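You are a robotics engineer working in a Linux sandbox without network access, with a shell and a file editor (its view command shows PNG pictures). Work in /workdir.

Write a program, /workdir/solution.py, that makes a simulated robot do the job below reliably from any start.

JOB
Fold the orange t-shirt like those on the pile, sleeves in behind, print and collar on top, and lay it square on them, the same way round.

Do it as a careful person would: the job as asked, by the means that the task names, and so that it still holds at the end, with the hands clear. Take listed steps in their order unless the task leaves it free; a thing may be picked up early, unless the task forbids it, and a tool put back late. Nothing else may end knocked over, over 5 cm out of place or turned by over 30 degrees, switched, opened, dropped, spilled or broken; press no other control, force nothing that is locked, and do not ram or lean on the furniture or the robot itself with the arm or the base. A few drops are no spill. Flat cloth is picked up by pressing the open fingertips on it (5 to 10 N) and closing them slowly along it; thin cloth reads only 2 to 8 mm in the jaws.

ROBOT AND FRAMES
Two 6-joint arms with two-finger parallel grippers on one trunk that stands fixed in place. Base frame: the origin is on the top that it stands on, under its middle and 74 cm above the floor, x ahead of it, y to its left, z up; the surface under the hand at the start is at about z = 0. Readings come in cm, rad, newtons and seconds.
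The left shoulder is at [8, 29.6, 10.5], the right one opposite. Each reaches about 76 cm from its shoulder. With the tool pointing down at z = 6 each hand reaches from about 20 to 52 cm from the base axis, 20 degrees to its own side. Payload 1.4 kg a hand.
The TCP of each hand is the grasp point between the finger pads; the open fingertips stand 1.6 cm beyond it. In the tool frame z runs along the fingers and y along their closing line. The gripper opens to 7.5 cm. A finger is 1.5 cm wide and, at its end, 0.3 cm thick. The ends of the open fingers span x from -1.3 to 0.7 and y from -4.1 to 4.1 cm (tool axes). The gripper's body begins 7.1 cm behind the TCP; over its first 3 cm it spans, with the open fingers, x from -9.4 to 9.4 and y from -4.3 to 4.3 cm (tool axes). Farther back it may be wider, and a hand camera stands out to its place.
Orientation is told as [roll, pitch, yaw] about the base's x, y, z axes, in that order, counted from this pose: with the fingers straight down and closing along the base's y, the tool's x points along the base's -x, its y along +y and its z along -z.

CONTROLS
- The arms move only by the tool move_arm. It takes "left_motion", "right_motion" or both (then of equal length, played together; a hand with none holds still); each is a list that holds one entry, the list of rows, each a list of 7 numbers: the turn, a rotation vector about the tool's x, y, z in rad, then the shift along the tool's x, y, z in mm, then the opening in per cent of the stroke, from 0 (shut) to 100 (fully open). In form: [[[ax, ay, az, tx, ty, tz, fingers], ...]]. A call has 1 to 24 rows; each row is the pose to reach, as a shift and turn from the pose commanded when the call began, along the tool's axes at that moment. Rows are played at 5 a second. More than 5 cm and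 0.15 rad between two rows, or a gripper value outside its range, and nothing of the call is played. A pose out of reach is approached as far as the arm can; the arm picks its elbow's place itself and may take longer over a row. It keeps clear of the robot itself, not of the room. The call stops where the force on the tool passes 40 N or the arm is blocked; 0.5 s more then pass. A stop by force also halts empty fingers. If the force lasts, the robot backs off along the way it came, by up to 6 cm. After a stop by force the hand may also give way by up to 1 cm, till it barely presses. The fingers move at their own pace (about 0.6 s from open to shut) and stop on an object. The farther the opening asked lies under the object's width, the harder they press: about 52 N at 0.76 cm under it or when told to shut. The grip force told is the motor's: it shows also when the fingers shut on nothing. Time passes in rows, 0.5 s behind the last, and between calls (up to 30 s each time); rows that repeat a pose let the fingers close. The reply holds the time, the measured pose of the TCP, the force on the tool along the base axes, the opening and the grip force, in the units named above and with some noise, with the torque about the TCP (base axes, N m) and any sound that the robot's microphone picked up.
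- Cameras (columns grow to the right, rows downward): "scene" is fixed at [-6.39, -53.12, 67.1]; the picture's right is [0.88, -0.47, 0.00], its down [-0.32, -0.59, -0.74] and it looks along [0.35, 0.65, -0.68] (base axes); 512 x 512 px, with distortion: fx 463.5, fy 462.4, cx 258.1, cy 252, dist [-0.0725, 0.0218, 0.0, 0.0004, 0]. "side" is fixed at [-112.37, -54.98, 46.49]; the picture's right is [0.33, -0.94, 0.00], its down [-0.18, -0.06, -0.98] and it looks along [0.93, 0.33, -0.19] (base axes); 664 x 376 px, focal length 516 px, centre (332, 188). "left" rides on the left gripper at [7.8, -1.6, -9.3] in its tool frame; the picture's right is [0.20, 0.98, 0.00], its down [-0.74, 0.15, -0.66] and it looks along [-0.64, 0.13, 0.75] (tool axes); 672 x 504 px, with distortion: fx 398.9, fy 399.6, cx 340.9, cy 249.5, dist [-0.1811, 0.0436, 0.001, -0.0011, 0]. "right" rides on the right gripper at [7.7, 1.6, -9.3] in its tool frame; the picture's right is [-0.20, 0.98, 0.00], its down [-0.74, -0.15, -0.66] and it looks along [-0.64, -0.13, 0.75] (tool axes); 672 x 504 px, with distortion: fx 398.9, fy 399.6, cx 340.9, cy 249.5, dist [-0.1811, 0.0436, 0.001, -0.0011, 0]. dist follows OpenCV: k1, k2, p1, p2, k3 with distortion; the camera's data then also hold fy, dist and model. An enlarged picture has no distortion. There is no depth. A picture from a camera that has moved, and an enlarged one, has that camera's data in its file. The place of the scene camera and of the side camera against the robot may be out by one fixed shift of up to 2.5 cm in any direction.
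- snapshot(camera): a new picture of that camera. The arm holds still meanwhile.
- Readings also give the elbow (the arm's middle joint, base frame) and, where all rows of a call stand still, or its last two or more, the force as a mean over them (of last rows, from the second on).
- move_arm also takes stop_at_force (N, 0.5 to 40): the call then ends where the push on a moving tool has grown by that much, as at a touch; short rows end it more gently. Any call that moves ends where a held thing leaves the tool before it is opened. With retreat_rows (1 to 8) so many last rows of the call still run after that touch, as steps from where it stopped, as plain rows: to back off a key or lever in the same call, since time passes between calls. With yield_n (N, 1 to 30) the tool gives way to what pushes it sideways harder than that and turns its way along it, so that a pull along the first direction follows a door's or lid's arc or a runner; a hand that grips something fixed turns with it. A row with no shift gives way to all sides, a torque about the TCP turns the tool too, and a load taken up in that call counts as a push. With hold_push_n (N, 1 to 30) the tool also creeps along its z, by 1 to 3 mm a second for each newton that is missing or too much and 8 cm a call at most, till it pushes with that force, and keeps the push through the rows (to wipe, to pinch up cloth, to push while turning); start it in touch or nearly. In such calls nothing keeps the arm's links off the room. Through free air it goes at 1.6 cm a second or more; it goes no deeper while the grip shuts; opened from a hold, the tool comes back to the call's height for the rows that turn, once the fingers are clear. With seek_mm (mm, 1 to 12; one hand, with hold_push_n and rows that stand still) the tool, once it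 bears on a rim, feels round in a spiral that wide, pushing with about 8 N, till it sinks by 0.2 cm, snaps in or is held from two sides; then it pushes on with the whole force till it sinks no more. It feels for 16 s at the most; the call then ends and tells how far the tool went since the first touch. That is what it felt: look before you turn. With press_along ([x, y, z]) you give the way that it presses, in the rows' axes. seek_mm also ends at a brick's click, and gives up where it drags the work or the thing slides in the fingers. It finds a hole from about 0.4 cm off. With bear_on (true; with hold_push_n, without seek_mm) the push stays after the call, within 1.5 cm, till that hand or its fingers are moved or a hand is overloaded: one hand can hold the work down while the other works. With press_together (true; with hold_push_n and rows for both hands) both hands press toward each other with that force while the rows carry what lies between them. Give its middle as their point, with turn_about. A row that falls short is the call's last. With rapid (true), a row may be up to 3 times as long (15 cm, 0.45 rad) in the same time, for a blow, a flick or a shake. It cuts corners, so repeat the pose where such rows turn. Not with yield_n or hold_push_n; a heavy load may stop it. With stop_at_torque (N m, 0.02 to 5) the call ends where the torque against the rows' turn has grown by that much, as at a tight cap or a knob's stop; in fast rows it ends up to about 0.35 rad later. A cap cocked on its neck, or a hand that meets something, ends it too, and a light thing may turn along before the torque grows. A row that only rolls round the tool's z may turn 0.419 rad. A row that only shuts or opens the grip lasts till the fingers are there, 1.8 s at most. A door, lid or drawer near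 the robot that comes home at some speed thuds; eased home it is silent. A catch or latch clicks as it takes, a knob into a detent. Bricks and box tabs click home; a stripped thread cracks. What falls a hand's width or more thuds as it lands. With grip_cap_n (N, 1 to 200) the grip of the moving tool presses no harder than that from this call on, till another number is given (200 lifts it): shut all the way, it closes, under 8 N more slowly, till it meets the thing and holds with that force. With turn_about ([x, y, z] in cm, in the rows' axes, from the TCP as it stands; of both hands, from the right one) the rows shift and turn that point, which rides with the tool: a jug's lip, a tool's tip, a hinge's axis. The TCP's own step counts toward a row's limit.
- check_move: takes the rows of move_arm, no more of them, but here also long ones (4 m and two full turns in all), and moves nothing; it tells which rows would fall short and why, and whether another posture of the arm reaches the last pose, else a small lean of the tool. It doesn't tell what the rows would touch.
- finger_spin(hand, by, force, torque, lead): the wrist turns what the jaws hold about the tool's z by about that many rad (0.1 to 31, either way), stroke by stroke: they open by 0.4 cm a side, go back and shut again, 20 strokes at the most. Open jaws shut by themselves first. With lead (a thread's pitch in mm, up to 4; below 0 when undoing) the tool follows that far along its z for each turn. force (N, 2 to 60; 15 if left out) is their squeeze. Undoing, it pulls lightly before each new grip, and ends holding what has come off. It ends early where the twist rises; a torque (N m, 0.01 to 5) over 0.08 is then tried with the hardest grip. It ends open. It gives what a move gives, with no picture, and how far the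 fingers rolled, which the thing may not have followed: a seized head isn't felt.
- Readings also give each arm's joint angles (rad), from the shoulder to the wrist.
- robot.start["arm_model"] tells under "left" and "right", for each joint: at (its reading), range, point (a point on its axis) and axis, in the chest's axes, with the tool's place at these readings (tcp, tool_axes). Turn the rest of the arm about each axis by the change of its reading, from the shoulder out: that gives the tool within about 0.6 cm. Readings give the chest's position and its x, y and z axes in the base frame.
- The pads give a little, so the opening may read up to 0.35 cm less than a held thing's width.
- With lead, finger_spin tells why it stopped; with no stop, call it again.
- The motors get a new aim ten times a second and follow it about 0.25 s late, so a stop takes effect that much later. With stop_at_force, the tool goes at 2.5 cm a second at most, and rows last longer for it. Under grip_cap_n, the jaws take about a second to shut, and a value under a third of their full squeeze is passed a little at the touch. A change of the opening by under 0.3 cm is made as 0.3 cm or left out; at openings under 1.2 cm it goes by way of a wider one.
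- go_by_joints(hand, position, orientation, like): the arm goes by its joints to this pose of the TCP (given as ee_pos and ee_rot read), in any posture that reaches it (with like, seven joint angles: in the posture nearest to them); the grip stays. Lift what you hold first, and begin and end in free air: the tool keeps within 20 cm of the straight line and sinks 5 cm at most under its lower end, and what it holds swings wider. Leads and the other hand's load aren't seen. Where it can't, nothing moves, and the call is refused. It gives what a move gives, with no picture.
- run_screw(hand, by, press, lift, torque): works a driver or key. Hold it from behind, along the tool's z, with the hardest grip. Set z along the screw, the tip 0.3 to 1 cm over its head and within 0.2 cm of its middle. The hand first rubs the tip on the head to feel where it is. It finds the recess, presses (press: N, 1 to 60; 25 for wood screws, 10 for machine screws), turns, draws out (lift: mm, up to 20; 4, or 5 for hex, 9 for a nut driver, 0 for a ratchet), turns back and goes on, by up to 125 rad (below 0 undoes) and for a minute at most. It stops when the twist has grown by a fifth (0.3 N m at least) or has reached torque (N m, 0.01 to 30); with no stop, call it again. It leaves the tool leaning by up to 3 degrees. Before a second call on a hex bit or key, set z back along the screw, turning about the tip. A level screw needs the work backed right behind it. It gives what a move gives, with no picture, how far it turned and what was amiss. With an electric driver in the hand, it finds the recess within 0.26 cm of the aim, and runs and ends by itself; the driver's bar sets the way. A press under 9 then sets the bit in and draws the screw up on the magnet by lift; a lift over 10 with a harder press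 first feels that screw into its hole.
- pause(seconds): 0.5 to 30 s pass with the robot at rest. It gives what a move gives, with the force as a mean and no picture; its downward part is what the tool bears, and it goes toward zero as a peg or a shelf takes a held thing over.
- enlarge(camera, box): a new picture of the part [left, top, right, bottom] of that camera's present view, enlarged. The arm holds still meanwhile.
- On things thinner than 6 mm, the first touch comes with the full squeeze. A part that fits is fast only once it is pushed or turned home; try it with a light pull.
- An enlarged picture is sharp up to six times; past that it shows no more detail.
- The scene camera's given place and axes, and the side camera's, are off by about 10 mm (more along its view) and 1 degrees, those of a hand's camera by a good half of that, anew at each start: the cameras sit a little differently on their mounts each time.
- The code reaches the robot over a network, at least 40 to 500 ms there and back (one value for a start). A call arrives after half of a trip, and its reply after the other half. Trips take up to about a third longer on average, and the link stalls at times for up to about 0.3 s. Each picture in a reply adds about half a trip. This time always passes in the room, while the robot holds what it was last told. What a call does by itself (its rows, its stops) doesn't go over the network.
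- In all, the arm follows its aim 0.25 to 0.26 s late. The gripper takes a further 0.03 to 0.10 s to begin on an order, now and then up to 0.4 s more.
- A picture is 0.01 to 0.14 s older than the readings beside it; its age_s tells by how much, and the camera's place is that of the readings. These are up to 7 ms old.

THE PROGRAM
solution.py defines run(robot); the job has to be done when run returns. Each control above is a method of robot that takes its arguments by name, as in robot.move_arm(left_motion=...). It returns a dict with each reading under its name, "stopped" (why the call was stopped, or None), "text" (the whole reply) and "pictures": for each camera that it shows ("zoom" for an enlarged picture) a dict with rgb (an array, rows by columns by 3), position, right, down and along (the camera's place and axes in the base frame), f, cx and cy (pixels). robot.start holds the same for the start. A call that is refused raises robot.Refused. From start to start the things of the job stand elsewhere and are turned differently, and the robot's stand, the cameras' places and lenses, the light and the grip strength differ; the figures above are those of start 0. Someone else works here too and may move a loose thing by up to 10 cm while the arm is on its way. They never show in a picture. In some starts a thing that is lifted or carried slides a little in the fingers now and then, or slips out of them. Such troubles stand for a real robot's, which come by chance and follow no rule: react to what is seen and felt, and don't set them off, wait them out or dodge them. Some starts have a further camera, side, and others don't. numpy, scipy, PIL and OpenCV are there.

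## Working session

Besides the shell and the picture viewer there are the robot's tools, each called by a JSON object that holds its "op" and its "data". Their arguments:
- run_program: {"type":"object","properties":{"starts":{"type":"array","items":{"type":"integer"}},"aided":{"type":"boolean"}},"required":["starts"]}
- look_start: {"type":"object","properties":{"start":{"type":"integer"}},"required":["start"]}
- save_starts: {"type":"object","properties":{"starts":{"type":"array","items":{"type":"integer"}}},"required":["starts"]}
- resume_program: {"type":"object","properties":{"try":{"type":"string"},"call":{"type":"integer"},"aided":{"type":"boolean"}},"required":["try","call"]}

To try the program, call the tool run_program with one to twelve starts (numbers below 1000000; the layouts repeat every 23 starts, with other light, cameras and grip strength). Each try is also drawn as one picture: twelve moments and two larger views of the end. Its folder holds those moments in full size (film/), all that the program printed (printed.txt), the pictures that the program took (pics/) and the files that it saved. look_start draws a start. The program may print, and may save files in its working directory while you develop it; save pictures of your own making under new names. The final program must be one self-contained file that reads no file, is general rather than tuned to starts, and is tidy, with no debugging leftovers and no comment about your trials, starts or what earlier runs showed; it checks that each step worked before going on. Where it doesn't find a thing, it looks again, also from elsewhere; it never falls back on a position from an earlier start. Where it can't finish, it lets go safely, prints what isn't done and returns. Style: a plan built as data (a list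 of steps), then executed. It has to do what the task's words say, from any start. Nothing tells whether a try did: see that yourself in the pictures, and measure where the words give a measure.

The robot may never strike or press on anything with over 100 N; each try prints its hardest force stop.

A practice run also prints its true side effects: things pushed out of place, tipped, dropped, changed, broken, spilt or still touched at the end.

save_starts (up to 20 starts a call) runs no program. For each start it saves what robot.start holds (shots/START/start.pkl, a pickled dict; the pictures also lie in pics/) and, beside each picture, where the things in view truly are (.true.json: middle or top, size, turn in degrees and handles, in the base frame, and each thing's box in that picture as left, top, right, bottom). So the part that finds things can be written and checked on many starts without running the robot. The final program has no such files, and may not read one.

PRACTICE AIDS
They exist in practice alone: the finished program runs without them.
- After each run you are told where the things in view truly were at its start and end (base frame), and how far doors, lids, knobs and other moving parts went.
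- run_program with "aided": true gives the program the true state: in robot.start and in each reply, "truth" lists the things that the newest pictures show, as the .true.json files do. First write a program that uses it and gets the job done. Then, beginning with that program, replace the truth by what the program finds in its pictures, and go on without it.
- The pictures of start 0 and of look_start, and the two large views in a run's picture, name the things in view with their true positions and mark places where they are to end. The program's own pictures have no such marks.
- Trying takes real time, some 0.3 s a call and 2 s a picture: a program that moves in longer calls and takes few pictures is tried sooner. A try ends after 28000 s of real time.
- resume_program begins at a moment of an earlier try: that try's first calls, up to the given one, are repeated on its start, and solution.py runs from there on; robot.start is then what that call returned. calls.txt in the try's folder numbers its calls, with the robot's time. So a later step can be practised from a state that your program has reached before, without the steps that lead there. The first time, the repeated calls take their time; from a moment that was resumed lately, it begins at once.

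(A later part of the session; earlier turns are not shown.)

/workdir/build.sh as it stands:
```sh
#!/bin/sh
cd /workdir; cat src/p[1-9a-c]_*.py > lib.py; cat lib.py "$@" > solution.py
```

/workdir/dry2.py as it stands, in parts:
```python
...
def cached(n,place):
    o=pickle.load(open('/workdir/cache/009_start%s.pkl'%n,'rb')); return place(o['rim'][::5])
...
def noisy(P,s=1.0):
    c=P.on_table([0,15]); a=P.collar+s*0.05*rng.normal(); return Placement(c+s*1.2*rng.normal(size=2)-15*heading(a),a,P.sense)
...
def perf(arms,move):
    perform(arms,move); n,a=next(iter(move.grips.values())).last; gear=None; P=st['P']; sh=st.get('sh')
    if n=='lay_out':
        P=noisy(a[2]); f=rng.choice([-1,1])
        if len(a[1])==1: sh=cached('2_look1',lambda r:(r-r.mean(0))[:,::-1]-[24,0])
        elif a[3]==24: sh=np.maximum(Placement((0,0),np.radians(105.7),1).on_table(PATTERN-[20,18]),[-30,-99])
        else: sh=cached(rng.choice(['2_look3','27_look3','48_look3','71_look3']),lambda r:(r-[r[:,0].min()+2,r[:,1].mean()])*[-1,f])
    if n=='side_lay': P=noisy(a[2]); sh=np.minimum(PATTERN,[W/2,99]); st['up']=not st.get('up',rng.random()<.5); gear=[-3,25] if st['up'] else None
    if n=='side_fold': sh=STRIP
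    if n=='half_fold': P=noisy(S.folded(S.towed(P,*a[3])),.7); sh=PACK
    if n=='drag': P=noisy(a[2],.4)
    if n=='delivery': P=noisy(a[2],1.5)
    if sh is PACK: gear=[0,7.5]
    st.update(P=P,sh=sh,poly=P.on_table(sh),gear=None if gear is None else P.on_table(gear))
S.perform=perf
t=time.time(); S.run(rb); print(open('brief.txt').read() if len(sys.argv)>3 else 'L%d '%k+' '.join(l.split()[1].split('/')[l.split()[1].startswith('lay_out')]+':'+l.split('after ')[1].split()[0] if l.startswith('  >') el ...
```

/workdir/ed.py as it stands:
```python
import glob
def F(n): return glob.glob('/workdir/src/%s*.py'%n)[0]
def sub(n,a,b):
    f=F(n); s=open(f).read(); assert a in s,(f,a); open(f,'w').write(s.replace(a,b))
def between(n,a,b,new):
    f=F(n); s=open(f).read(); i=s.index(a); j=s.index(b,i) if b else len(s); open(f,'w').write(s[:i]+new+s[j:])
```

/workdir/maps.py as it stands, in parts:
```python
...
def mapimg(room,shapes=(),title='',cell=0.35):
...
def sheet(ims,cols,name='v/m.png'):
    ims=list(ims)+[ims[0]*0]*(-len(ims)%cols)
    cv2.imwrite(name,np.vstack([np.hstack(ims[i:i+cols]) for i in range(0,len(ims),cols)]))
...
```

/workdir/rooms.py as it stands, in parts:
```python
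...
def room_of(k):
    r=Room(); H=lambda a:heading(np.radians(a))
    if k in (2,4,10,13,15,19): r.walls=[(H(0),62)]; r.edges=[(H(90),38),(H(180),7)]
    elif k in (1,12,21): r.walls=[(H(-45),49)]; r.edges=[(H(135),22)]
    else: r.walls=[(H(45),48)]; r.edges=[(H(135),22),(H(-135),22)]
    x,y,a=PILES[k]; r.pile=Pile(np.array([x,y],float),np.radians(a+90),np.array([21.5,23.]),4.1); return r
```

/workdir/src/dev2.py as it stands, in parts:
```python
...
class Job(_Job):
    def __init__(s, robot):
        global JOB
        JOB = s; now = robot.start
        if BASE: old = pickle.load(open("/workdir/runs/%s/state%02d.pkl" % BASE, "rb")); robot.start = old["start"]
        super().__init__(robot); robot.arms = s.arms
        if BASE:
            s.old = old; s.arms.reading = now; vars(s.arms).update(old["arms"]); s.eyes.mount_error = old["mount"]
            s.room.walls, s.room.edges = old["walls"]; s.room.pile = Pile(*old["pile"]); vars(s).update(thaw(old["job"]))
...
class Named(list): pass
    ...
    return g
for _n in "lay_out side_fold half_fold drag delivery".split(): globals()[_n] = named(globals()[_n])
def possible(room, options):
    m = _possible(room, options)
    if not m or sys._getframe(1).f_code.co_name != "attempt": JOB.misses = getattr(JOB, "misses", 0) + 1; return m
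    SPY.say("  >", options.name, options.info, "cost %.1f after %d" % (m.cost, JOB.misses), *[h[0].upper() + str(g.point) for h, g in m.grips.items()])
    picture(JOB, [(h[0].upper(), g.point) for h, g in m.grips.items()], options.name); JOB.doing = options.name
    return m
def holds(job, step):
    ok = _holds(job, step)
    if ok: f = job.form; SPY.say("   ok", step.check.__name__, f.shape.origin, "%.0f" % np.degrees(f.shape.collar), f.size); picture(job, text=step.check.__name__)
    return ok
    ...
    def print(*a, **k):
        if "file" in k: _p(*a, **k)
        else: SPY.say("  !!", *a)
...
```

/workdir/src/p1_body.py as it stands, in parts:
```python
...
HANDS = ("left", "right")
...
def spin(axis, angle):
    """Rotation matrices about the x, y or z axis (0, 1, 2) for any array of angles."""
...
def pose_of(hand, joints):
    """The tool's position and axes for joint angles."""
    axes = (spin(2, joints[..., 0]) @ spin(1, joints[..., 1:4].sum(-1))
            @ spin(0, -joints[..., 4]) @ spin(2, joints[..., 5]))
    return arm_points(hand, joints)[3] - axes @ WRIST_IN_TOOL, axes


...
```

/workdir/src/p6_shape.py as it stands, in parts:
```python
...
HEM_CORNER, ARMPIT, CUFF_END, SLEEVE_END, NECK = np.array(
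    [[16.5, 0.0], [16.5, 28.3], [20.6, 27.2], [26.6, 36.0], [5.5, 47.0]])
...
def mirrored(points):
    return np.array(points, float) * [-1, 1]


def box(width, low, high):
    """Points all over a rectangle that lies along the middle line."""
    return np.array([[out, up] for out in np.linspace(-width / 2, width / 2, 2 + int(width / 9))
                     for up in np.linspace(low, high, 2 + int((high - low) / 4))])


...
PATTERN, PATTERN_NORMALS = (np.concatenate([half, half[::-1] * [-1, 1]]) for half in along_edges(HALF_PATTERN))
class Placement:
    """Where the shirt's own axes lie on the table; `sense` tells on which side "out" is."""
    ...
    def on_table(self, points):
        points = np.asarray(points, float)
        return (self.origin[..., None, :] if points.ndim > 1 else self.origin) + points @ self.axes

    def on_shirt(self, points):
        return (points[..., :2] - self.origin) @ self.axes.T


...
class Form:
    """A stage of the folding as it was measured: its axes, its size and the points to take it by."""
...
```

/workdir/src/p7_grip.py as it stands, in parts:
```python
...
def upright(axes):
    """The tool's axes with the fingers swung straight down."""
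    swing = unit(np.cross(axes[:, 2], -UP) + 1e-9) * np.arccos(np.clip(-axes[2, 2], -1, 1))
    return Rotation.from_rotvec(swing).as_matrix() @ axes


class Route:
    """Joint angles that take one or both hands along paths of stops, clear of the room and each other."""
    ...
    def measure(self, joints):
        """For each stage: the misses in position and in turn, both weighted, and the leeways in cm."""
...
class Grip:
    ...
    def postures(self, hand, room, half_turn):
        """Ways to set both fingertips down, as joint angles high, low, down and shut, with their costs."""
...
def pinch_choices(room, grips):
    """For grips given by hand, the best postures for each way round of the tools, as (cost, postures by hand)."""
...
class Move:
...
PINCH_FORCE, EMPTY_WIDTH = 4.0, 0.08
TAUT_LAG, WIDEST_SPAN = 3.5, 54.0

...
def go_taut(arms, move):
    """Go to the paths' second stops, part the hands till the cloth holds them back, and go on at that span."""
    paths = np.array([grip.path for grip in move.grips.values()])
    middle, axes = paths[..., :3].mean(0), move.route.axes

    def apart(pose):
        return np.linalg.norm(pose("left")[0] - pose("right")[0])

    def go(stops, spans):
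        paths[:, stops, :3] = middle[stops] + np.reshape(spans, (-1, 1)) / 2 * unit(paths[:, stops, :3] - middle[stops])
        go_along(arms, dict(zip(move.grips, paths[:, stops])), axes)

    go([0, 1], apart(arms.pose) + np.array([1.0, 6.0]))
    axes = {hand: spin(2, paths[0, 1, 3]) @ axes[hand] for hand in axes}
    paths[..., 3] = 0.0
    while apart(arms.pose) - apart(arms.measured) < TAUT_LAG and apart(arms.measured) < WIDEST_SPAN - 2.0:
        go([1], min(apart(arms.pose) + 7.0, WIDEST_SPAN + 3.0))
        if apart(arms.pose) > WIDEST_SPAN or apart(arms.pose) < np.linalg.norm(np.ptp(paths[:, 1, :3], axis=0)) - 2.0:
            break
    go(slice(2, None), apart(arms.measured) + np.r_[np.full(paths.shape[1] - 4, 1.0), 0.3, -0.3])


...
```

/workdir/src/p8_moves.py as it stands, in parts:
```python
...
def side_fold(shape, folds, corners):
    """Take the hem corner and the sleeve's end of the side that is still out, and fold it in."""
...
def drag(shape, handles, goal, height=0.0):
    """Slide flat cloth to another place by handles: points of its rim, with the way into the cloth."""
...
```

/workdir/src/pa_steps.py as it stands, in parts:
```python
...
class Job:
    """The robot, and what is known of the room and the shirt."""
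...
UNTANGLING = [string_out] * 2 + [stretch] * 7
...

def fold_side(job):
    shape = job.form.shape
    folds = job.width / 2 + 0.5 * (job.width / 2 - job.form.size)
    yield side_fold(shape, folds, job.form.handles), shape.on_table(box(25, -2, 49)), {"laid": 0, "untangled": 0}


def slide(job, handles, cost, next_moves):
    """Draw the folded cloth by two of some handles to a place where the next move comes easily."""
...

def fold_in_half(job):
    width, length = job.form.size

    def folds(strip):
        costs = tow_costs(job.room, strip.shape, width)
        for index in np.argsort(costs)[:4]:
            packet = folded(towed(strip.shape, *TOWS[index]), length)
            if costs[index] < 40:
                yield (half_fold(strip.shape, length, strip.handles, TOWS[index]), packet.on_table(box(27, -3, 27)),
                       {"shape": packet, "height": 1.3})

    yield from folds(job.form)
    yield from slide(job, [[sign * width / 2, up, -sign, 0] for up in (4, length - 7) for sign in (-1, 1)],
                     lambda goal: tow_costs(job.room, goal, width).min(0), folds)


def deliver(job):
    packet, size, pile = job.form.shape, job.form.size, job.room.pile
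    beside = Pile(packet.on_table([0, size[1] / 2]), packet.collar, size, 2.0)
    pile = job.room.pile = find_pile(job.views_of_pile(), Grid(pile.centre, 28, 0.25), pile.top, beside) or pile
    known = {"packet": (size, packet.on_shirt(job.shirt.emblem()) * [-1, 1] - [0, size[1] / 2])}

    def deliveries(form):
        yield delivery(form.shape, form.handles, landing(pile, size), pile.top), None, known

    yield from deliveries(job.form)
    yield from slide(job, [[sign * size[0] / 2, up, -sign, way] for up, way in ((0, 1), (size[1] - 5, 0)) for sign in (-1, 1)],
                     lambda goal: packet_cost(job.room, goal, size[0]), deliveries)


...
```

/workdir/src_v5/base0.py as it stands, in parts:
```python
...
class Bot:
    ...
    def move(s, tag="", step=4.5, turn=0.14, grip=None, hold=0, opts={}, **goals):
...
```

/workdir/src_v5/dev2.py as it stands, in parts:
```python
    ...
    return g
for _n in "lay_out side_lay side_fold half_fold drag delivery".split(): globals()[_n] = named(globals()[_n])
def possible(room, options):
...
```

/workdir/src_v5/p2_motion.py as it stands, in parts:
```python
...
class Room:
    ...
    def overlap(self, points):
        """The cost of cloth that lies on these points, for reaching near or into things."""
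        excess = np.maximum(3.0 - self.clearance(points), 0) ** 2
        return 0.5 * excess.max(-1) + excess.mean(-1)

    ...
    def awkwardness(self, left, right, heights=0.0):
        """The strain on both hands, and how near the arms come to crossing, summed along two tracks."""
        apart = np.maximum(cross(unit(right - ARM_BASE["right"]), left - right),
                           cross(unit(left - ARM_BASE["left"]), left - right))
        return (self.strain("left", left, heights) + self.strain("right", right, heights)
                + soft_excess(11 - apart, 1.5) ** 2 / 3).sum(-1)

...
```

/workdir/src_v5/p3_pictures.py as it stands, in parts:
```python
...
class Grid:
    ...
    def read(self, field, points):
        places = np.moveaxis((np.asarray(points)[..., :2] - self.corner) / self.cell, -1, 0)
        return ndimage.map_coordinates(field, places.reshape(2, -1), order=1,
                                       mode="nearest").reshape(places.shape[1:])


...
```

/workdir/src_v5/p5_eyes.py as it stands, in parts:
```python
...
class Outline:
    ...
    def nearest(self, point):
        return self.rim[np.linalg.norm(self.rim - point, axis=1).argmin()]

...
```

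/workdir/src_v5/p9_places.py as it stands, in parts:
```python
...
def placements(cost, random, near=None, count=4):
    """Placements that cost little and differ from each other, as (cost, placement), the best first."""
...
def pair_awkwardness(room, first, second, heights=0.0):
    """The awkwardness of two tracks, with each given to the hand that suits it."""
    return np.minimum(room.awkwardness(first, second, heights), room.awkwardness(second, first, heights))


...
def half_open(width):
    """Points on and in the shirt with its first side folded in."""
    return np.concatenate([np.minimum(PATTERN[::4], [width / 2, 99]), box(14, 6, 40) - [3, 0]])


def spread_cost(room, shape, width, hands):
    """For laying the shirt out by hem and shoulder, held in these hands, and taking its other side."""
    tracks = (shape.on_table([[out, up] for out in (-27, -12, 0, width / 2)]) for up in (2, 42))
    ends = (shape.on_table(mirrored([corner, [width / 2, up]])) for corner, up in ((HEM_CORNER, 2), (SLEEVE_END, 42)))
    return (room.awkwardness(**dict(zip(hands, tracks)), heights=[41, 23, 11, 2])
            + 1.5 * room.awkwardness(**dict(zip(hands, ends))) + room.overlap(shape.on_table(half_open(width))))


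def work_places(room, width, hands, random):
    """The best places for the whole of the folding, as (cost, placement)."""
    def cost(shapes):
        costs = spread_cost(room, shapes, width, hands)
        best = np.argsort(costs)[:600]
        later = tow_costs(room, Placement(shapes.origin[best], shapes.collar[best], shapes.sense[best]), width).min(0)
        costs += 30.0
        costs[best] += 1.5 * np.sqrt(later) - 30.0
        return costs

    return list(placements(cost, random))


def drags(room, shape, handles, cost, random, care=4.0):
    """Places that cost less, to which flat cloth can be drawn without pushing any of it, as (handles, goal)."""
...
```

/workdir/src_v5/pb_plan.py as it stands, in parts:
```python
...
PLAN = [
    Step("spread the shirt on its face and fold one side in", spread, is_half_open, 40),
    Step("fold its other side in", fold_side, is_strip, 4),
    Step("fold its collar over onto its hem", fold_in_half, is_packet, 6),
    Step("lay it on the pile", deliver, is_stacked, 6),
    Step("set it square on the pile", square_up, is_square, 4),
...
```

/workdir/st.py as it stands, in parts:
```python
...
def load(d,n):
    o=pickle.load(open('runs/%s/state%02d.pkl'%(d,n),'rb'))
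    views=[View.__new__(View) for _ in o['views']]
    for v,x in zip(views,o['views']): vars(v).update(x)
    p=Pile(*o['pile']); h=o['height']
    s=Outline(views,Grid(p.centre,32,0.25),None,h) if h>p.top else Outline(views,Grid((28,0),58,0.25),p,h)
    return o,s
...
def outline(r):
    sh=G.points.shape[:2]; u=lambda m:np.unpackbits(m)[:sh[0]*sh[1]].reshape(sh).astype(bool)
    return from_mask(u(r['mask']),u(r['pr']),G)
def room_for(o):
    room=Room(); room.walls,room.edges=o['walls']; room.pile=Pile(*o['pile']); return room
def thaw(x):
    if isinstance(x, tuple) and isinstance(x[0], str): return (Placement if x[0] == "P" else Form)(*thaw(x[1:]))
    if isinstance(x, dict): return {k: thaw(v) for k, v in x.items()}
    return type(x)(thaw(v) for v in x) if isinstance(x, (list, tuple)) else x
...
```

```bash
cd /workdir && cat > /tmp/e.py <<'E'
import sys; sys.path.insert(0,'/workdir')
from ed import *
between('p7','    go([0, 1], apart','    go(slice(2','''    span = apart(arms.pose) + 6.0
    go([0, 1], [span - 5.0, span])
    axes = {hand: spin(2, paths[0, 1, 3]) @ axes[hand] for hand in axes}
    paths[..., 3] = 0.0
    while span < WIDEST_SPAN and apart(arms.pose) - apart(arms.measured) < TAUT_LAG:
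        span = min(span + 7.0, WIDEST_SPAN)
        go([1], span)
''')
sub('p7','3.5, 54.0','3.5, 56.0')
between('pa','def fold_side(','def fold_in_half(','''def slide(job, covered, handles, cost, next_moves):
    """Draw the folded cloth by two of some handles to a place where the next move comes easily."""
    room, shape, handles, doubtful = job.room, job.form.shape, np.array(handles, float), []
    handles[:, :2] = [shape.on_shirt(job.shirt.nearest(point)) for point in shape.on_table(handles[:, :2])]
    for pair, goal in drags(room, shape, handles, lambda goal: cost(goal) + room.overlap(goal.on_table(covered)), job.random):
        proposal = drag(shape, pair, goal), goal.on_table(covered + 0.15 * (covered - covered.mean(0))), {"shape": goal}
        moves = (possible(room, options)
                 for options, *_ in next_moves(Form(goal, job.form.size, goal.on_table(shape.on_shirt(np.array(job.form.handles))))))
        if any(move and move.cost < 2.6 for move in itertools.islice(moves, 2)):
            yield proposal
        else:
            doubtful.append(proposal)
    yield from doubtful


def fold_side(job):
    def folds(form):
        lines = job.width / 2 + 0.5 * (job.width / 2 - form.size)
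        yield side_fold(form.shape, lines, form.handles), form.shape.on_table(box(25, -2, 49)), {"laid": 0}

    def cost(goal):
        return pair_awkwardness(job.room, *free_tracks(goal, job.width))

    yield from folds(job.form)
    yield from slide(job, half_open(job.width), [[job.width / 2, 4, -1, 0], [job.width / 2, 39, -1, 0], [0, 0, 0, 1], [-11, 0, 0, 1],
                                                 [-16.5, 12, 1, 0], [-9, 45.5, 0.4, -1], [-19, 40.5, 0.5, -0.9]], cost, folds)


''')
sub('pa','slide(job, [[sign * width','slide(job, box(width, 0, length), [[sign * width')
sub('pa','''slide(job, [[sign * size[0] / 2, up, -sign, way] for up, way in ((0, 1), (size[1] - 5, 0)) for sign in (-1, 1)],
''','''slide(job, box(size[0], 0, size[1]),
                     [[sign * size[0] / 2, up, -sign, way] for up, way in ((0, 1), (size[1] - 5, 0)) for sign in (-1, 1)],
''')
between('p9','def spread_cost(','def work_places(','''def free_tracks(shape, width):
    """The tracks of the hem corner and of the sleeve's end when the second side is folded in."""
    return [shape.on_table(mirrored([corner, [width / 2, up]])) for corner, up in ((HEM_CORNER, 2), (SLEEVE_END, 42))]


def spread_cost(room, shape, width, hands):
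    """For laying the shirt out by hem and shoulder, held in these hands, and taking its other side."""
    tracks = (shape.on_table([[out, up] for out in (-27, -12, 0, width / 2)]) for up in (2, 42))
    return (room.awkwardness(**dict(zip(hands, tracks)), heights=[41, 23, 11, 2])
            + 1.5 * room.awkwardness(**dict(zip(hands, free_tracks(shape, width)))) + room.overlap(shape.on_table(half_open(width))))


''')
s=open('dry2.py').read()
s=s.replace('lay_out side_lay side_fold','lay_out side_fold')
i=s.index("    if n=='lay_out':"); j=s.index("    if n=='side_fold'")
s=s[:i]+'''    if n=='lay_out':
        P=noisy(a[1]); f=rng.choice([-1,1])
        if len(a[0])==1: sh=cached('2_look1',lambda r:(r-r.mean(0))[:,::-1]-[24,0])
        elif a[2]==38: sh=np.minimum(PATTERN,[W/2,99])-[W/2,22.3]; st['up']=not st.get('up',rng.random()<.5); gear=[-14,3] if st['up'] else None
        elif rng.random()<0.6: sh=np.minimum((PATTERN-[5,18])@np.array([[.641,.767],[-.767,.641]]),[1,99])*[1,f]
        else: sh=np.minimum(PATTERN[:,::-1]-[36,0],[1,99])
'''+s[j:]
open('dry2.py','w').write(s)
open('src/x3.py','w').write('''
if int(time.time() * 1e5) % 2: UNTANGLING[1] = stretch
REAL = 2300
''')
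E
python3 /tmp/e.py; ./build.sh src/dev2.py src/x3.py; export OMP_NUM_THREADS=1; (for k in 2 3 10 1; do python3 dry2.py $k 1; done & for k in 0 5 22 9; do python3 dry2.py $k 1; done; wait) 2>&1 | cut -c1-900
```

```text
L2 string_out:0 string_out:0 stretch:0 span 56.4 sides 0.96 n23 lay_by_side:0 span 54.5 sides 0.97 n7 0.75 n1 lay_by_side:0 span 55.4 sides 0.97 n7 lay_by_side:0 span 55.4 side_fold:0 drag:1 half_fold:0 delivery:0 drag:0 !! The shirt is folded and lies square on the pile. 31
L0 string_out:4 string_out:0 stretch:0 span 56.1 sides 0.96 n20 lay_by_side:0 span 56.4 sides 0.97 n19 0.75 n13 lay_by_side:0 span 56.5 sides 0.97 n18 lay_by_side:0 span 56.6 side_fold:0 drag:1 half_fold:0 delivery:0 drag:0 !! The shirt is folded and lies square on the pile. 35
L5 string_out:4 string_out:0 stretch:0 span 56.1 sides 0.96 n16 lay_by_side:0 span 56.3 sides 0.97 n23 lay_by_side:0 span 56.1 sides 0.97 n23 0.75 n23 lay_by_side:0 span 56.5 side_fold:0 NO MOVE after 21 string_out:12 string_out:0 stretch:1 span 56.7 sides 0.96 n25 lay_by_side:2 span 57.5 sides 0.97 n25 0.74 n25 lay_by_side:2 span 56.2 side_fold:0 drag:16 drag:5 half_fold:0 delivery:0 drag:0 !! The shirt is folded and lies square on the pile. 65
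L3 string_out:0 stretch:0 span 55.9 sides 0.96 n10 lay_by_side:0 span 56.1 sides 0.97 n20 lay_by_side:0 span 56.3 sides 0.97 n20 lay_by_side:0 span 55.9 side_fold:0 NO MOVE after 21 string_out:20 stretch:0 span 56.2 sides 0.59 n28 lay_by_side:1 span 56.0 sides 0.97 n22 lay_by_side:0 span 55.7 drag:2 drag:2 drag:2 drag:2 string_out:12 stretch:0 span 55.8 sides 0.59 n29 lay_by_side:1 span 56.9 sides 0.97 n21 lay_by_side:0 span 56.5 side_fold:0 NO MOVE after 22 string_out:14 stretch:0 span 55.5 sides 0.96 n12 lay_by_side:0 span 55.8 sides 0.97 n19 0.75 n20 lay_by_side:0 span 56.4 side_fold:0 drag:10 drag:1 half_fold:0 drag:2 delivery:0 drag:0 !! The shirt is folded and lies square on the pile. 129
L22 string_out:0 string_out:0 stretch:0 span 56.8 sides 0.96 n10 lay_by_side:0 span 56.1 sides 0.97 n13 0.74 n10 lay_by_side:0 span 57.3 sides 0.97 n12 0.74 n9 lay_by_side:0 span 57.3 side_fold:0 NO MOVE after 25 string_out:26 string_out:0 stretch:0 span 57.6 sides 0.96 n23 lay_by_side:4 span 57.3 sides 0.97 n27 lay_by_side:4 span 55.7 side_fold:0 drag:15 drag:4 half_fold:0 delivery:0 drag:0 !! The shirt is folded and lies square on the pile. 81
L10 string_out:0 string_out:0 stretch:0 span 56.5 sides 0.96 n16 drag:4 sides 0.96 n18 drag:4 sides 0.96 n32 drag:4 string_out:0 string_out:0 stretch:0 span 56.2 sides 0.59 n17 stretch:4 span 56.2 sides 0.96 n16 lay_by_side:4 span 56.0 sides 0.97 n20 lay_by_side:4 span 56.0 side_fold:0 NO MOVE after 19 string_out:26 string_out:0 stretch:0 span 56.3 sides 0.59 n21 stretch:4 span 56.2 sides 0.59 n16 lay_by_side:0 span 56.3 sides 0.97 n27 lay_by_side:0 span 55.7 side_fold:0 drag:1 half_fold:0 delivery:0 !! The shirt is folded and lies square on the pile. 74
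L1 string_out:0 stretch:0 span 56.2 sides 0.96 n8 lay_by_side:0 span 55.4 sides 0.97 n19 lay_by_side:0 span 56.6 sides 0.97 n18 0.75 n17 lay_by_side:0 span 56.5 side_fold:0 drag:1 half_fold:0 drag:13 drag:12 delivery:0 drag:0 !! A move had to be broken off: there is no clear way for the arms. drag:0 !! A move had to be broken off: there is no clear way for the arms. drag:0 drag:0 drag:0 !! A move had to be broken off: there is no clear way for the arms. drag:0 drag:0 drag:0 !! The shirt is folded and lies square on the pile. 54
L9 string_out:0 stretch:0 span 56.8 sides 0.96 n19 lay_by_side:0 span 55.6 sides 0.97 n2 lay_by_side:0 span 57.1 sides 0.97 n2 0.75 n4 lay_by_side:0 span 57.1 side_fold:0 NO MOVE after 26 stretch:0 span 55.5 sides 0.59 n27 lay_by_side:0 span 56.1 sides 0.97 n2 lay_by_side:0 span 57.1 side_fold:0 NO MOVE after 23 stretch:2 span 55.7 sides 0.96 n20 lay_by_side:0 span 55.6 sides 0.97 n3 lay_by_side:0 span 57.1 side_fold:0 NO MOVE after 26 stretch:2 span 56.4 sides 0.96 n20 lay_by_side:0 span 55.6 sides 0.97 n2 lay_by_side:0 span 57.1 side_fold:0 NO MOVE after 27 stretch:0 span 55.8 sides 0.96 n18 lay_by_side:0 span 55.7 sides 0.97 n5 lay_by_side:0 span 57.1 side_fold:0 NO MOVE after 21 stretch:0 span 55.9 sides 0.59 n42 lay_by_side:2 span 55.8 sides 0.97 n3 lay_by_side:0 span 57.1 side_fold:0 NO MOVE after 25 stretch:0 span 56.7 sides 0.96 n19 lay_by_side:0 span 55.8 sides 0.97 n5 lay_by_si
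```

```bash
cd /workdir; cat sim.py rooms.py | head -90; grep -B4 -m1 "NO MOVE" /tmp/dry/{5,3,22,9,10}/brief.txt | cut -c1-200
```

```text
# logic simulator: ideal shapes + noise, exact Moves
from maps import *
import lib as S,sys,time
S.find_pile=lambda *a:None; Job.views_of_pile=lambda s:None; Outline.emblem=lambda s:s.gear
G=Grid((28,0),58,0.25)
def outline(poly):
    m=inside(poly,G.points); S.cloth_map=lambda *a:(1.0*m,np.ones(m.shape,bool)); return Outline([],G,None)
def noisy(P,rng,s=1.0): 
    c=P.on_table([0,20]); a=P.collar+s*0.05*rng.normal(); return Placement(c+s*1.2*rng.normal(size=2)-20*heading(a),a,P.sense)
W=21.3
STRIP=np.clip(PATTERN,[-W/2,-9],[W/2,99]); PACK=np.array([[-W/2,0],[W/2,0],[W/2,23.7],[-W/2,23.7]])
def mkjob(k,seed=0):
    j=Job.__new__(Job); j.room=room_of(k); j.random=np.random.default_rng(seed); j.width=W; j.untangled=j.laid=0; j.last_held=np.array([[25.,0]]); return j
def first(job,gen):
    for i,(o,cov,ch) in enumerate(gen):
        m=possible(job.room,o)
        if m: vars(job).update(ch); g=next(iter(m.grips.values())); return m,(len(g.path)==4 and g.path[-1][2]==0.6)
    return None,None
def chain(job,P,hands,rng,s=1.0):
    out=[];shapes=[]
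    P1=noisy(P,rng,s); job.shirt=outline(P1.on_table(np.minimum(PATTERN,[W/2,99]))); shapes.append((job.shirt.rim[::4],(200,0,0)))
    ends=side_ends(job.shirt,Placement(P1.origin,P1.collar,-P1.sense)); job.form=Form(P1,np.array([W/2,W/2]),ends)
    m=possible(job.room,side_lay(job.shirt,dict(zip(hands,ends)),P,W)); out.append('lay%.1f'%m.cost if m else 'LAY!')
    m,_=first(job,fold_side(job)); out.append('fold%.1f'%m.cost if m else 'FOLD!'); job.shape=P1
    for name,step,poly,form in (('half',fold_in_half,STRIP,lambda:as_strip(job.shirt,job.shape,W)),('del',deliver,PACK,lambda:as_packet(job.shirt,job.shape,[W,24]))):
        for n in range(4):
            job.shirt=outline(noisy(job.shape,rng,s*.7*(n>0 or name=='del')).on_table(poly)); job.shirt.print_area=50*(name=='del'); job.shirt.gear=job.shirt.rectangle(job.shape)[0].on_table([0,7])
            shapes.append((job.shirt.rim[::4],(0,130,0) if name=='half' else (0,0,255)))
            job.form=form(); m,dr=first(job,step(job))
            out.append(name.upper()+'!' if not m else '%s%.1f'%('drag' if dr else name,m.cost))
            if not dr: break
        else: out.append('LOOP!')
        if '!' in out[-1]: break
    return out,shapes
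if __name__=='__main__':
    ims=[]
    for k in map(int,sys.argv[1:]):
        job=mkjob(k)
        for hands in (HANDS,HANDS[::-1]):
            t=time.time(); c,P=work_places(job.room,W,hands,job.random)[0]
            for rep in range(2):
                out,shapes=chain(job,P,hands,job.random); print('L%d sl=%s c%.0f'%(k,hands[1],c),P.origin.round(),round(np.degrees(P.collar)),P.sense,*out,'%.0fs'%(time.time()-t),flush=True)
                ims.append(mapimg(job.room,shapes,'L%d %s'%(k,hands[1]),0.4))
    sheet(ims,4)
import numpy as np
from lib import *
PILES={0:(40,-43,-52),3:(42,-31.5,-37),5:(44,-28.5,-63),6:(51,-37,-17),7:(48,-40,-53),8:(41,-44,-51),9:(50,-45,-28),11:(47,-26,-59),14:(41,-37,-64),16:(42,-42,-31),17:(52,-37,-30),18:(41,-40,-18),20:(49,-43,-65),22:(39,-35,-43),
2:(23,-52,-107),4:(27,-49,-86),10:(29,-28,-109),13:(29,-25,-63),15:(29,-42,-102),19:(26,-37,-84),1:(-22,-21,-135),12:(-18,-21,-115),21:(-25,-21,-155)}
def room_of(k):
    r=Room(); H=lambda a:heading(np.radians(a))
    if k in (2,4,10,13,15,19): r.walls=[(H(0),62)]; r.edges=[(H(90),38),(H(180),7)]
    elif k in (1,12,21): r.walls=[(H(-45),49)]; r.edges=[(H(135),22)]
    else: r.walls=[(H(45),48)]; r.edges=[(H(135),22),(H(-135),22)]
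    x,y,a=PILES[k]; r.pile=Pile(np.array([x,y],float),np.radians(a+90),np.array([21.5,23.]),4.1); return r
/tmp/dry/5/brief.txt-  > side_fold/folds [ 11.8 -17.7] 64 -1 cost 0.5 after 0 R[ 26.8 -24.2] L[50.5  2.4]
/tmp/dry/5/brief.txt-   widths 0.3 0.3
/tmp/dry/5/brief.txt-LOOK 7 @108 t=154 real=19 cpu=19 area 985 print 0 views 2
/tmp/dry/5/brief.txt-   ok is_strip [11.7  7. ] 64 [21.2 46.4]
/tmp/dry/5/brief.txt:   NO MOVE after 21
--
/tmp/dry/3/brief.txt-  > side_fold/folds [ 10.  -20.1] 67 -1 cost 0.8 after 0 R[ 24.7 -26. ] L[47.5  1.9]
/tmp/dry/3/brief.txt-   widths 0.3 0.3
/tmp/dry/3/brief.txt-LOOK 6 @96 t=143 real=26 cpu=26 area 984 print 0 views 2
/tmp/dry/3/brief.txt-   ok is_strip [9.3 4.4] 68 [21.2 46.2]
/tmp/dry/3/brief.txt:   NO MOVE after 21
--
/tmp/dry/22/brief.txt-  > side_fold/folds [ 62.1 -12.2] 139 1 cost 0.4 after 0 R[ 51.3 -24.2] L[18.2 -8.4]
/tmp/dry/22/brief.txt-   widths 0.3 0.3
/tmp/dry/22/brief.txt-LOOK 7 @109 t=155 real=30 cpu=30 area 985 print 0 views 2
/tmp/dry/22/brief.txt-   ok is_strip [52.1 10.5] 141 [21.2 46.3]
/tmp/dry/22/brief.txt:   NO MOVE after 25
--
/tmp/dry/9/brief.txt-  > side_fold/folds [ 41.3 -32.2] 125 -1 cost 0.3 after 0 R[ 54.  -22.6] L[41.1 11.8]
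/tmp/dry/9/brief.txt-   widths 0.3 0.3
/tmp/dry/9/brief.txt-LOOK 6 @91 t=125 real=17 cpu=17 area 985 print 0 views 2
/tmp/dry/9/brief.txt-   ok is_strip [ 19.9 -20. ] 126 [21.3 46.2]
/tmp/dry/9/brief.txt:   NO MOVE after 26
--
/tmp/dry/10/brief.txt-  > side_fold/folds [ 19.4 -10.8] 77 -1 cost 0.5 after 0 R[ 34.8 -13.8] L[52.3 17.8]
/tmp/dry/10/brief.txt-   widths 0.3 0.3
/tmp/dry/10/brief.txt-LOOK 13 @182 t=248 real=34 cpu=34 area 963 print 0 views 2
/tmp/dry/10/brief.txt-   ok is_strip [13.4 13.6] 76 [21.2 45.5]
/tmp/dry/10/brief.txt:   NO MOVE after 19
```

```bash
cd /workdir && python3 - <<'E'
s=open('dry2.py').read()
s=s.replace("sh=np.minimum(PATTERN,[W/2,99])-[W/2,22.3];","P=Placement(P.on_table([-W/2,-22.3]),P.collar,P.sense); sh=np.minimum(PATTERN,[W/2,99]);").replace("[-14,3]","[-3,25]").replace("'   TRUE')","'   TRUE','   span','   sides')").replace("t=time.time(); S.run","S.MOST_MOVES=18; t=time.time(); S.run")
open('dry2.py','w').write(s)
E
export OMP_NUM_THREADS=1; (for k in 3 10 13 11; do python3 dry2.py $k 1; done & for k in 6 5 22 9; do python3 dry2.py $k 1; done; wait) 2>&1 | cut -c1-900; grep -v -e LOOK -e widths -e span /tmp/dry/10/brief.txt | head -12 | cut -c1-200
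```

```text
L3 string_out:0 stretch:0 lay_by_side:0 lay_by_side:0 lay_by_side:0 side_fold:0 half_fold:0 drag:2 delivery:0 drag:0 !! The shirt is folded and lies square on the pile. 32
L6 string_out:4 string_out:0 stretch:0 lay_by_side:0 lay_by_side:0 lay_by_side:0 drag:13 side_fold:0 drag:2 half_fold:0 delivery:0 drag:0 !! The shirt is folded and lies square on the pile. 33
L5 string_out:4 string_out:0 stretch:0 lay_by_side:0 lay_by_side:0 lay_by_side:0 side_fold:0 drag:1 half_fold:0 drag:2 delivery:0 drag:0 !! The shirt is folded and lies square on the pile. 35
L10 string_out:0 string_out:0 stretch:0 drag:4 drag:4 drag:4 string_out:0 string_out:0 stretch:0 stretch:4 lay_by_side:4 lay_by_side:4 side_fold:0 drag:1 half_fold:0 drag:2 delivery:0 drag:0 !! The shirt is folded and lies square on the pile. 47
L22 string_out:0 stretch:0 drag:8 drag:7 drag:14 string_out:8 stretch:0 lay_by_side:0 lay_by_side:0 side_fold:0 half_fold:0 drag:2 delivery:0 drag:0 drag:0 !! The shirt is folded and lies square on the pile. 45
L13 string_out:0 string_out:0 stretch:0 drag:7 drag:7 drag:7 string_out:16 string_out:0 stretch:2 stretch:7 lay_by_side:4 lay_by_side:0 side_fold:0 drag:5 half_fold:0 delivery:0 drag:0 !! The shirt is folded and lies square on the pile. 45
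L9 string_out:0 stretch:0 lay_by_side:0 lay_by_side:0 lay_by_side:0 side_fold:0 drag:5 half_fold:0 delivery:0 drag:0 !! The shirt is folded and lies square on the pile. 31
L11 string_out:0 stretch:0 lay_by_side:0 lay_by_side:0 lay_by_side:0 side_fold:0 half_fold:0 drag:2 delivery:0 drag:0 !! The shirt is folded and lies square on the pile. 27
   pile [ 29. -28.] -109.0 [20.8 22.2] 4.1 true ([29.3, -27.9], -109.0) ([29.1, -27.5], -111.0)
SURVEY [(0, 62.0), (90, 38.0), (180, 7.0)] right 7 [28.7 35.9] -101 1 left 20 [20.2 -9.4] 79 -1
  > lay_out/string_out [ 49.1 -13.7] -156 -1 47.0 cost 0.9 after 0 R[17.6 -7.1]
  > lay_out/string_out [ 47.4 -11.5] -165 -1 47.0 cost 0.5 after 0 L[30.1 29.6]
  > lay_out/stretch [14.6 16.1] -100 1 36.0 51.0 cost 0.5 after 0 L[33.  33.1] R[ 47.3 -11.8]
   sides 0.96 n16
  > drag/fetch [27.2 13. ] 0 1 [26.   5.8] -12 1 cost 0.4 after 4 R[10.8 -9.7] L[32.3 -5.1]
   sides 0.96 n18
  > drag/fetch [30.4 18. ] 0 1 [33.6 18.7] 25 1 cost 0.4 after 4 L[48.5 22.4] R[12.7  8.8]
   sides 0.96 n32
  > drag/fetch [29.4 30.7] 0 1 [29.3 23.5] 4 1 cost 1.5 after 4 R[9.7 6.6] L[21.4 12.2]
  > lay_out/string_out [ 47.4 -11.4] -165 -1 47.0 cost 2.5 after 0 L[55.7 26. ]
```

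```bash
cd /workdir && cat maps.py | head -30; cat > t35.py <<'E'
from maps import *
import sys
ims=[]
for k in map(int,sys.argv[1:]):
    room=room_of(k); rng=np.random.default_rng(0); W=21.5
    P={h:work_places(room,W,h,rng) for h in (HANDS,HANDS[::-1])}; best=min(P,key=lambda h:P[h][0][0]); hands=best[::-1]
    def parts(shape):
        tracks = (shape.on_table([[out, up] for out in (-27, -12, 0, W / 2)]) for up in (2, 42))
        nxt=(shape.on_table([[-W/2,up]]) for up in (2.5,42))
        return np.array([room.awkwardness(**dict(zip(hands, tracks)), heights=[41, 23, 11, 2]),room.overlap(shape.on_table(half_open(W))),1.5*room.awkwardness(**dict(zip(best,nxt)))])
    c,g=next(placements(lambda s:parts(s).sum(0),rng))
    print(k,best[1],'%.0f other %.0f turn %.0f'%(P[best][0][0],P[hands][0][0],c),parts(g).round(),g.origin.round(),round(np.degrees(g.collar)),g.sense)
    H=np.minimum(PATTERN,[W/2,99])
    ims.append(mapimg(room,[(P[best][0][1].on_table(H),(0,150,0)),(P[hands][0][1].on_table(H),(200,0,0)),(g.on_table(H),(0,0,255))],'L%d'%k,0.5))
sheet(ims,4)
E
rm -f v/m.png; OMP_NUM_THREADS=1 python3 t35.py 0 3 22 6 10 13 1 9
```

```text
from rooms import *
def mapimg(room,shapes=(),title='',cell=0.35):
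    g=Grid((20,-8),58,cell); c=room.clearance(g.points)
    im=np.where((c>0)[...,None],235,120).astype(np.uint8).repeat(3,-1); im[room.pile.distance(g.points)<0]=(0,120,255)
    for h,ch in zip(HANDS,(0,2)): im[...,ch]=np.where((room.strain(h,g.points)<2)&(c>0),200,im[...,ch])
    im=np.ascontiguousarray(im[::-1,::-1]); n=len(im)-1
    px=lambda p:(n-((np.asarray(p)[...,:2]-g.corner)/g.cell)[...,::-1]).round().astype(np.int32)
    p=room.pile; cv2.polylines(im,[px([p.centre,p.centre+10*p.axes[1]])],False,(0,0,0),1)
    for pts,col in shapes: cv2.polylines(im,[px(pts)],True,col,1)
    cv2.putText(im,title,(3,14),0,0.45,(0,0,0),1); return im
def sheet(ims,cols,name='v/m.png'):
    ims=list(ims)+[ims[0]*0]*(-len(ims)%cols)
    cv2.imwrite(name,np.vstack([np.hstack(ims[i:i+cols]) for i in range(0,len(ims),cols)]))
def rect(P,w,a,b): return P.on_table([[-w/2,a],[w/2,a],[w/2,b],[0,b-2],[-w/2,b]])
if __name__=='__main__':
    import sys; W=21.6; ims=[]
    for k in map(int,sys.argv[1:]):
        room=room_of(k)
        for hand,sense in itertools.product(HANDS,(1,-1)):
            c,P=next(placements(lambda p:spread_cost(room,p,W,hand),[sense])); t=TOWS[tow_costs(room,P,W).argmin()]
            ims.append(mapimg(room,[(P.on_table(np.minimum(PATTERN,[W/2,99])),(200,0,0)),(rect(folded(towed(P,*t)),W,0,24),(0,0,255))],'L%d %s %d c%.0f'%(k,hand,sense,c)))
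    sheet(ims,4)
0 left 10 other 20 turn 27 [17.  1. 10.] [ 56. -10.] -165 -1.0
3 left 22 other 31 turn 49 [23. 11. 16.] [54. -3.] -158 -1.0
22 left 18 other 27 turn 41 [24.  7. 10.] [54. -7.] -165 -1.0
6 right 18 other 20 turn 32 [19.  1. 11.] [ 13. -21.] 17 1.0
10 right 8 other 21 turn 22 [12.  1.  9.] [56. 10.] 168 1.0
13 right 12 other 21 turn 22 [22.  0.  0.] [50. 21.] -165 1.0
1 right 6 other 14 turn 22 [21.  0.  0.] [49. 23.] -161 1.0
9 left 11 other 17 turn 24 [20.  3.  0.] [ 47. -24.] 159 -1.0
```

View /workdir/v/m.png

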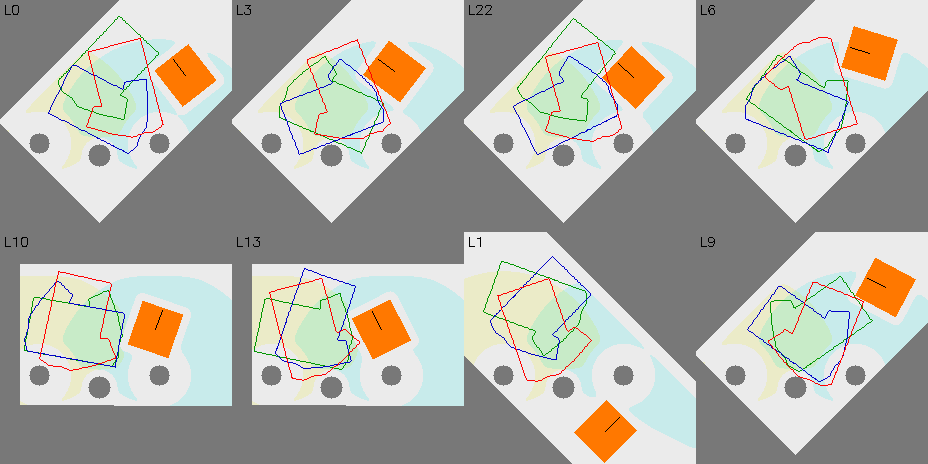

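```bash
cd /workdir && cat > why.py <<'E'
# why.py DIR N STEP : why proposals are refused
from st import *
import st,sys,maps
d=sys.argv[1]; d='../../tmp/dry/'+d if d.isdigit() else d
ims=[]
for n in sys.argv[2].split(','):
    o=pickle.load(open('runs/%s/state%02d.pkl'%(d,int(n)),'rb')); job=Job.__new__(Job); job.room=room_for(o); job.random=np.random.default_rng(0); vars(job).update(thaw(o['job']))
    job.shirt=outline(pickle.load(open('runs/%s/mask%02d.pkl'%(d,int(n)),'rb'))) if 'tmp' in d else load(d,int(n))[1]
    k=int(sys.argv[3])
    if k: print('holds',holds(job,PLAN[k-1]))
    import lib; lib.find_pile=lambda *a:None; Job.views_of_pile=lambda s:None
    for options,cov,known in itertools.islice(PLAN[k].propose(job),int(sys.argv[4]) if len(sys.argv)>4 else 8):
        txt=[]
        for grips in options[:2]:
            txt.append(' '.join('%s%s%s'%(h[0],g.point,[len(g.postures(h,job.room,i)[1]) for i in (0,1)]) for h,g in grips.items()))
            for cost,post in pinch_choices(job.room,grips):
                r=Route(job.room,{h:g.path for h,g in grips.items()},{h:w[3]+(w[1]-w[2])/2 for h,w in post.items()},{h:upright(pose_of(h,w[3])[1]) for h,w in post.items()})
                p,t,l=r.measure(np.stack(list(r.ways.values()),1)); txt.append('(c%.1f+%.1f pos%.1f@%d/%d lee%.1f)'%(cost,r.cost,abs(p).max(),abs(p).max(1).argmax(),len(p),l.min()))
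        print(n,*txt)
        ims.append(maps.mapimg(job.room,[(job.shirt.rim[::4],(0,0,0))]+[(np.array([g.point]+[s[:2] for s in g.path]),(200,0,0) if h=='left' else (0,0,255)) for h,g in options[0].items()],n,0.5))
maps.sheet(ims,8)
E
rm -f v/m.png; export OMP_NUM_THREADS=1; python3 why.py 22 2 0 8;  python3 why.py 13 3 0 7; python3 why.py 10 3,4 0 4
```

```text
Traceback (most recent call last):
  File "/workdir/why.py", line 7, in <module>
    o=pickle.load(open('runs/%s/state%02d.pkl'%(d,int(n)),'rb')); job=Job.__new__(Job); job.room=room_for(o); job.random=np.random.default_rng(0); vars(job).update(thaw(o['job']))
                                                                                                                                                                    ~~~~^^^^^^^^^^
  File "/workdir/st.py", line 52, in thaw
    if isinstance(x, dict): return {k: thaw(v) for k, v in x.items()}
                                       ~~~~^^^
  File "/workdir/st.py", line 51, in thaw
    if isinstance(x, tuple) and isinstance(x[0], str): return (Placement if x[0] == "P" else Form)(*thaw(x[1:]))
                                                                                                    ~~~~^^^^^^^
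  File "/workdir/st.py", line 51, in thaw
    if isinstance(x, tuple) and isinstance(x[0], str): return (Placement if x[0] == "P" else Form)(*thaw(x[1:]))
                                                                                                    ~~~~^^^^^^^
  File "/workdir/st.py", line 51, in thaw
    if isinstance(x, tuple) and isinstance(x[0], str): return (Placement if x[0] == "P" else Form)(*thaw(x[1:]))
                                           ~^^^
IndexError: tuple index out of range
Traceback (most recent call last):
  File "/workdir/why.py", line 7, in <module>
    o=pickle.load(open('runs/%s/state%02d.pkl'%(d,int(n)),'rb')); job=Job.__new__(Job); job.room=room_for(o); job.random=np.random.default_rng(0); vars(job).update(thaw(o['job']))
                                                                                                                                                                    ~~~~^^^^^^^^^^
  File "/workdir/st.py", line 52, in thaw
    if isinstance(x, dict): return {k: thaw(v) for k, v in x.items()}
                                       ~~~~^^^
  File "/workdir/st.py", line 51, in thaw
    if isinstance(x, tuple) and isinstance(x[0], str): return (Placement if x[0] == "P" else Form)(*thaw(x[1:]))
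                                                                                                    ~~~~^^^^^^^
  File "/workdir/st.py", line 51, in thaw
    if isinstance(x, tuple) and isinstance(x[0], str): return (Placement if x[0] == "P" else Form)(*thaw(x[1:]))
                                                                                                    ~~~~^^^^^^^
  File "/workdir/st.py", line 51, in thaw
    if isinstance(x, tuple) and isinstance(x[0], str): return (Placement if x[0] == "P" else Form)(*thaw(x[1:]))
                                           ~^^^
IndexError: tuple index out of range
Traceback (most recent call last):
  File "/workdir/why.py", line 7, in <module>
    o=pickle.load(open('runs/%s/state%02d.pkl'%(d,int(n)),'rb')); job=Job.__new__(Job); job.room=room_for(o); job.random=np.random.default_rng(0); vars(job).update(thaw(o['job']))
                                                                                                                                                                    ~~~~^^^^^^^^^^
  File "/workdir/st.py", line 52, in thaw
    if isinstance(x, dict): return {k: thaw(v) for k, v in x.items()}
                                       ~~~~^^^
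  File "/workdir/st.py", line 51, in thaw
    if isinstance(x, tuple) and isinstance(x[0], str): return (Placement if x[0] == "P" else Form)(*thaw(x[1:]))
                                                                                                    ~~~~^^^^^^^
  File "/workdir/st.py", line 51, in thaw
    if isinstance(x, tuple) and isinstance(x[0], str): return (Placement if x[0] == "P" else Form)(*thaw(x[1:]))
                                                                                                    ~~~~^^^^^^^
  File "/workdir/st.py", line 51, in thaw
    if isinstance(x, tuple) and isinstance(x[0], str): return (Placement if x[0] == "P" else Form)(*thaw(x[1:]))
                                           ~^^^
IndexError: tuple index out of range
```

View /workdir/v/m.png

```text
The path /workdir/v/m.png does not exist. Please provide a valid path.
```

```bash
cd /workdir && sed -i 's/isinstance(x\[0\], str): return/isinstance(x[0], str) and x[0] in "PF": return/' st.py src/dev2.py; rm -f v/m.png; export OMP_NUM_THREADS=1; (python3 why.py 22 2 0 8;  python3 why.py 13 3 0 7; python3 why.py 10 3,4 0 4) 2>&1 | tail -30
```

```text
2 r[ 26.4 -34. ][0, 0] l[38.   5.7][44, 60]
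2 r[ 26.4 -34. ][0, 0] l[38.   5.7][44, 60]
2 r[ 26.4 -34. ][0, 0] l[38.   5.7][44, 60]
2 r[ 26.4 -34. ][0, 0] l[38.   5.7][44, 60]
2 l[ 26.4 -34. ][0, 0] r[38.   5.7][35, 0]
2 l[ 26.4 -34. ][0, 0] r[38.   5.7][35, 0]
2 l[ 26.4 -34. ][0, 0] r[38.   5.7][35, 0]
2 l[ 26.4 -34. ][0, 0] r[38.   5.7][35, 0]
3 l[18.9 43.3][0, 0] r[43.  10.3][1, 3]
3 l[18.9 43.3][0, 0] r[43.  10.3][1, 3]
3 l[18.9 43.3][0, 0] r[43.  10.3][1, 3]
3 l[18.9 43.3][0, 0] r[43.  10.3][1, 3]
3 r[18.9 43.3][0, 0] l[43.  10.3][0, 52]
3 r[18.9 43.3][0, 0] l[43.  10.3][0, 52]
3 r[18.9 43.3][0, 0] l[43.  10.3][0, 52]
3 l[19.6 42.8][0, 0] r[42.4  8.9][5, 2]
3 l[19.6 42.8][0, 0] r[42.4  8.9][5, 2]
3 l[19.6 42.8][0, 0] r[42.4  8.9][5, 2]
3 l[19.6 42.8][0, 0] r[42.4  8.9][5, 2]
4 l[-0.1 12.2][13, 20] r[35.5 33. ][0, 0]
4 l[-0.1 12.2][13, 20] r[35.5 33. ][0, 0]
4 l[-0.1 12.2][13, 20] r[35.5 33. ][0, 0]
4 l[-0.1 12.2][13, 20] r[35.5 33. ][0, 0]
```

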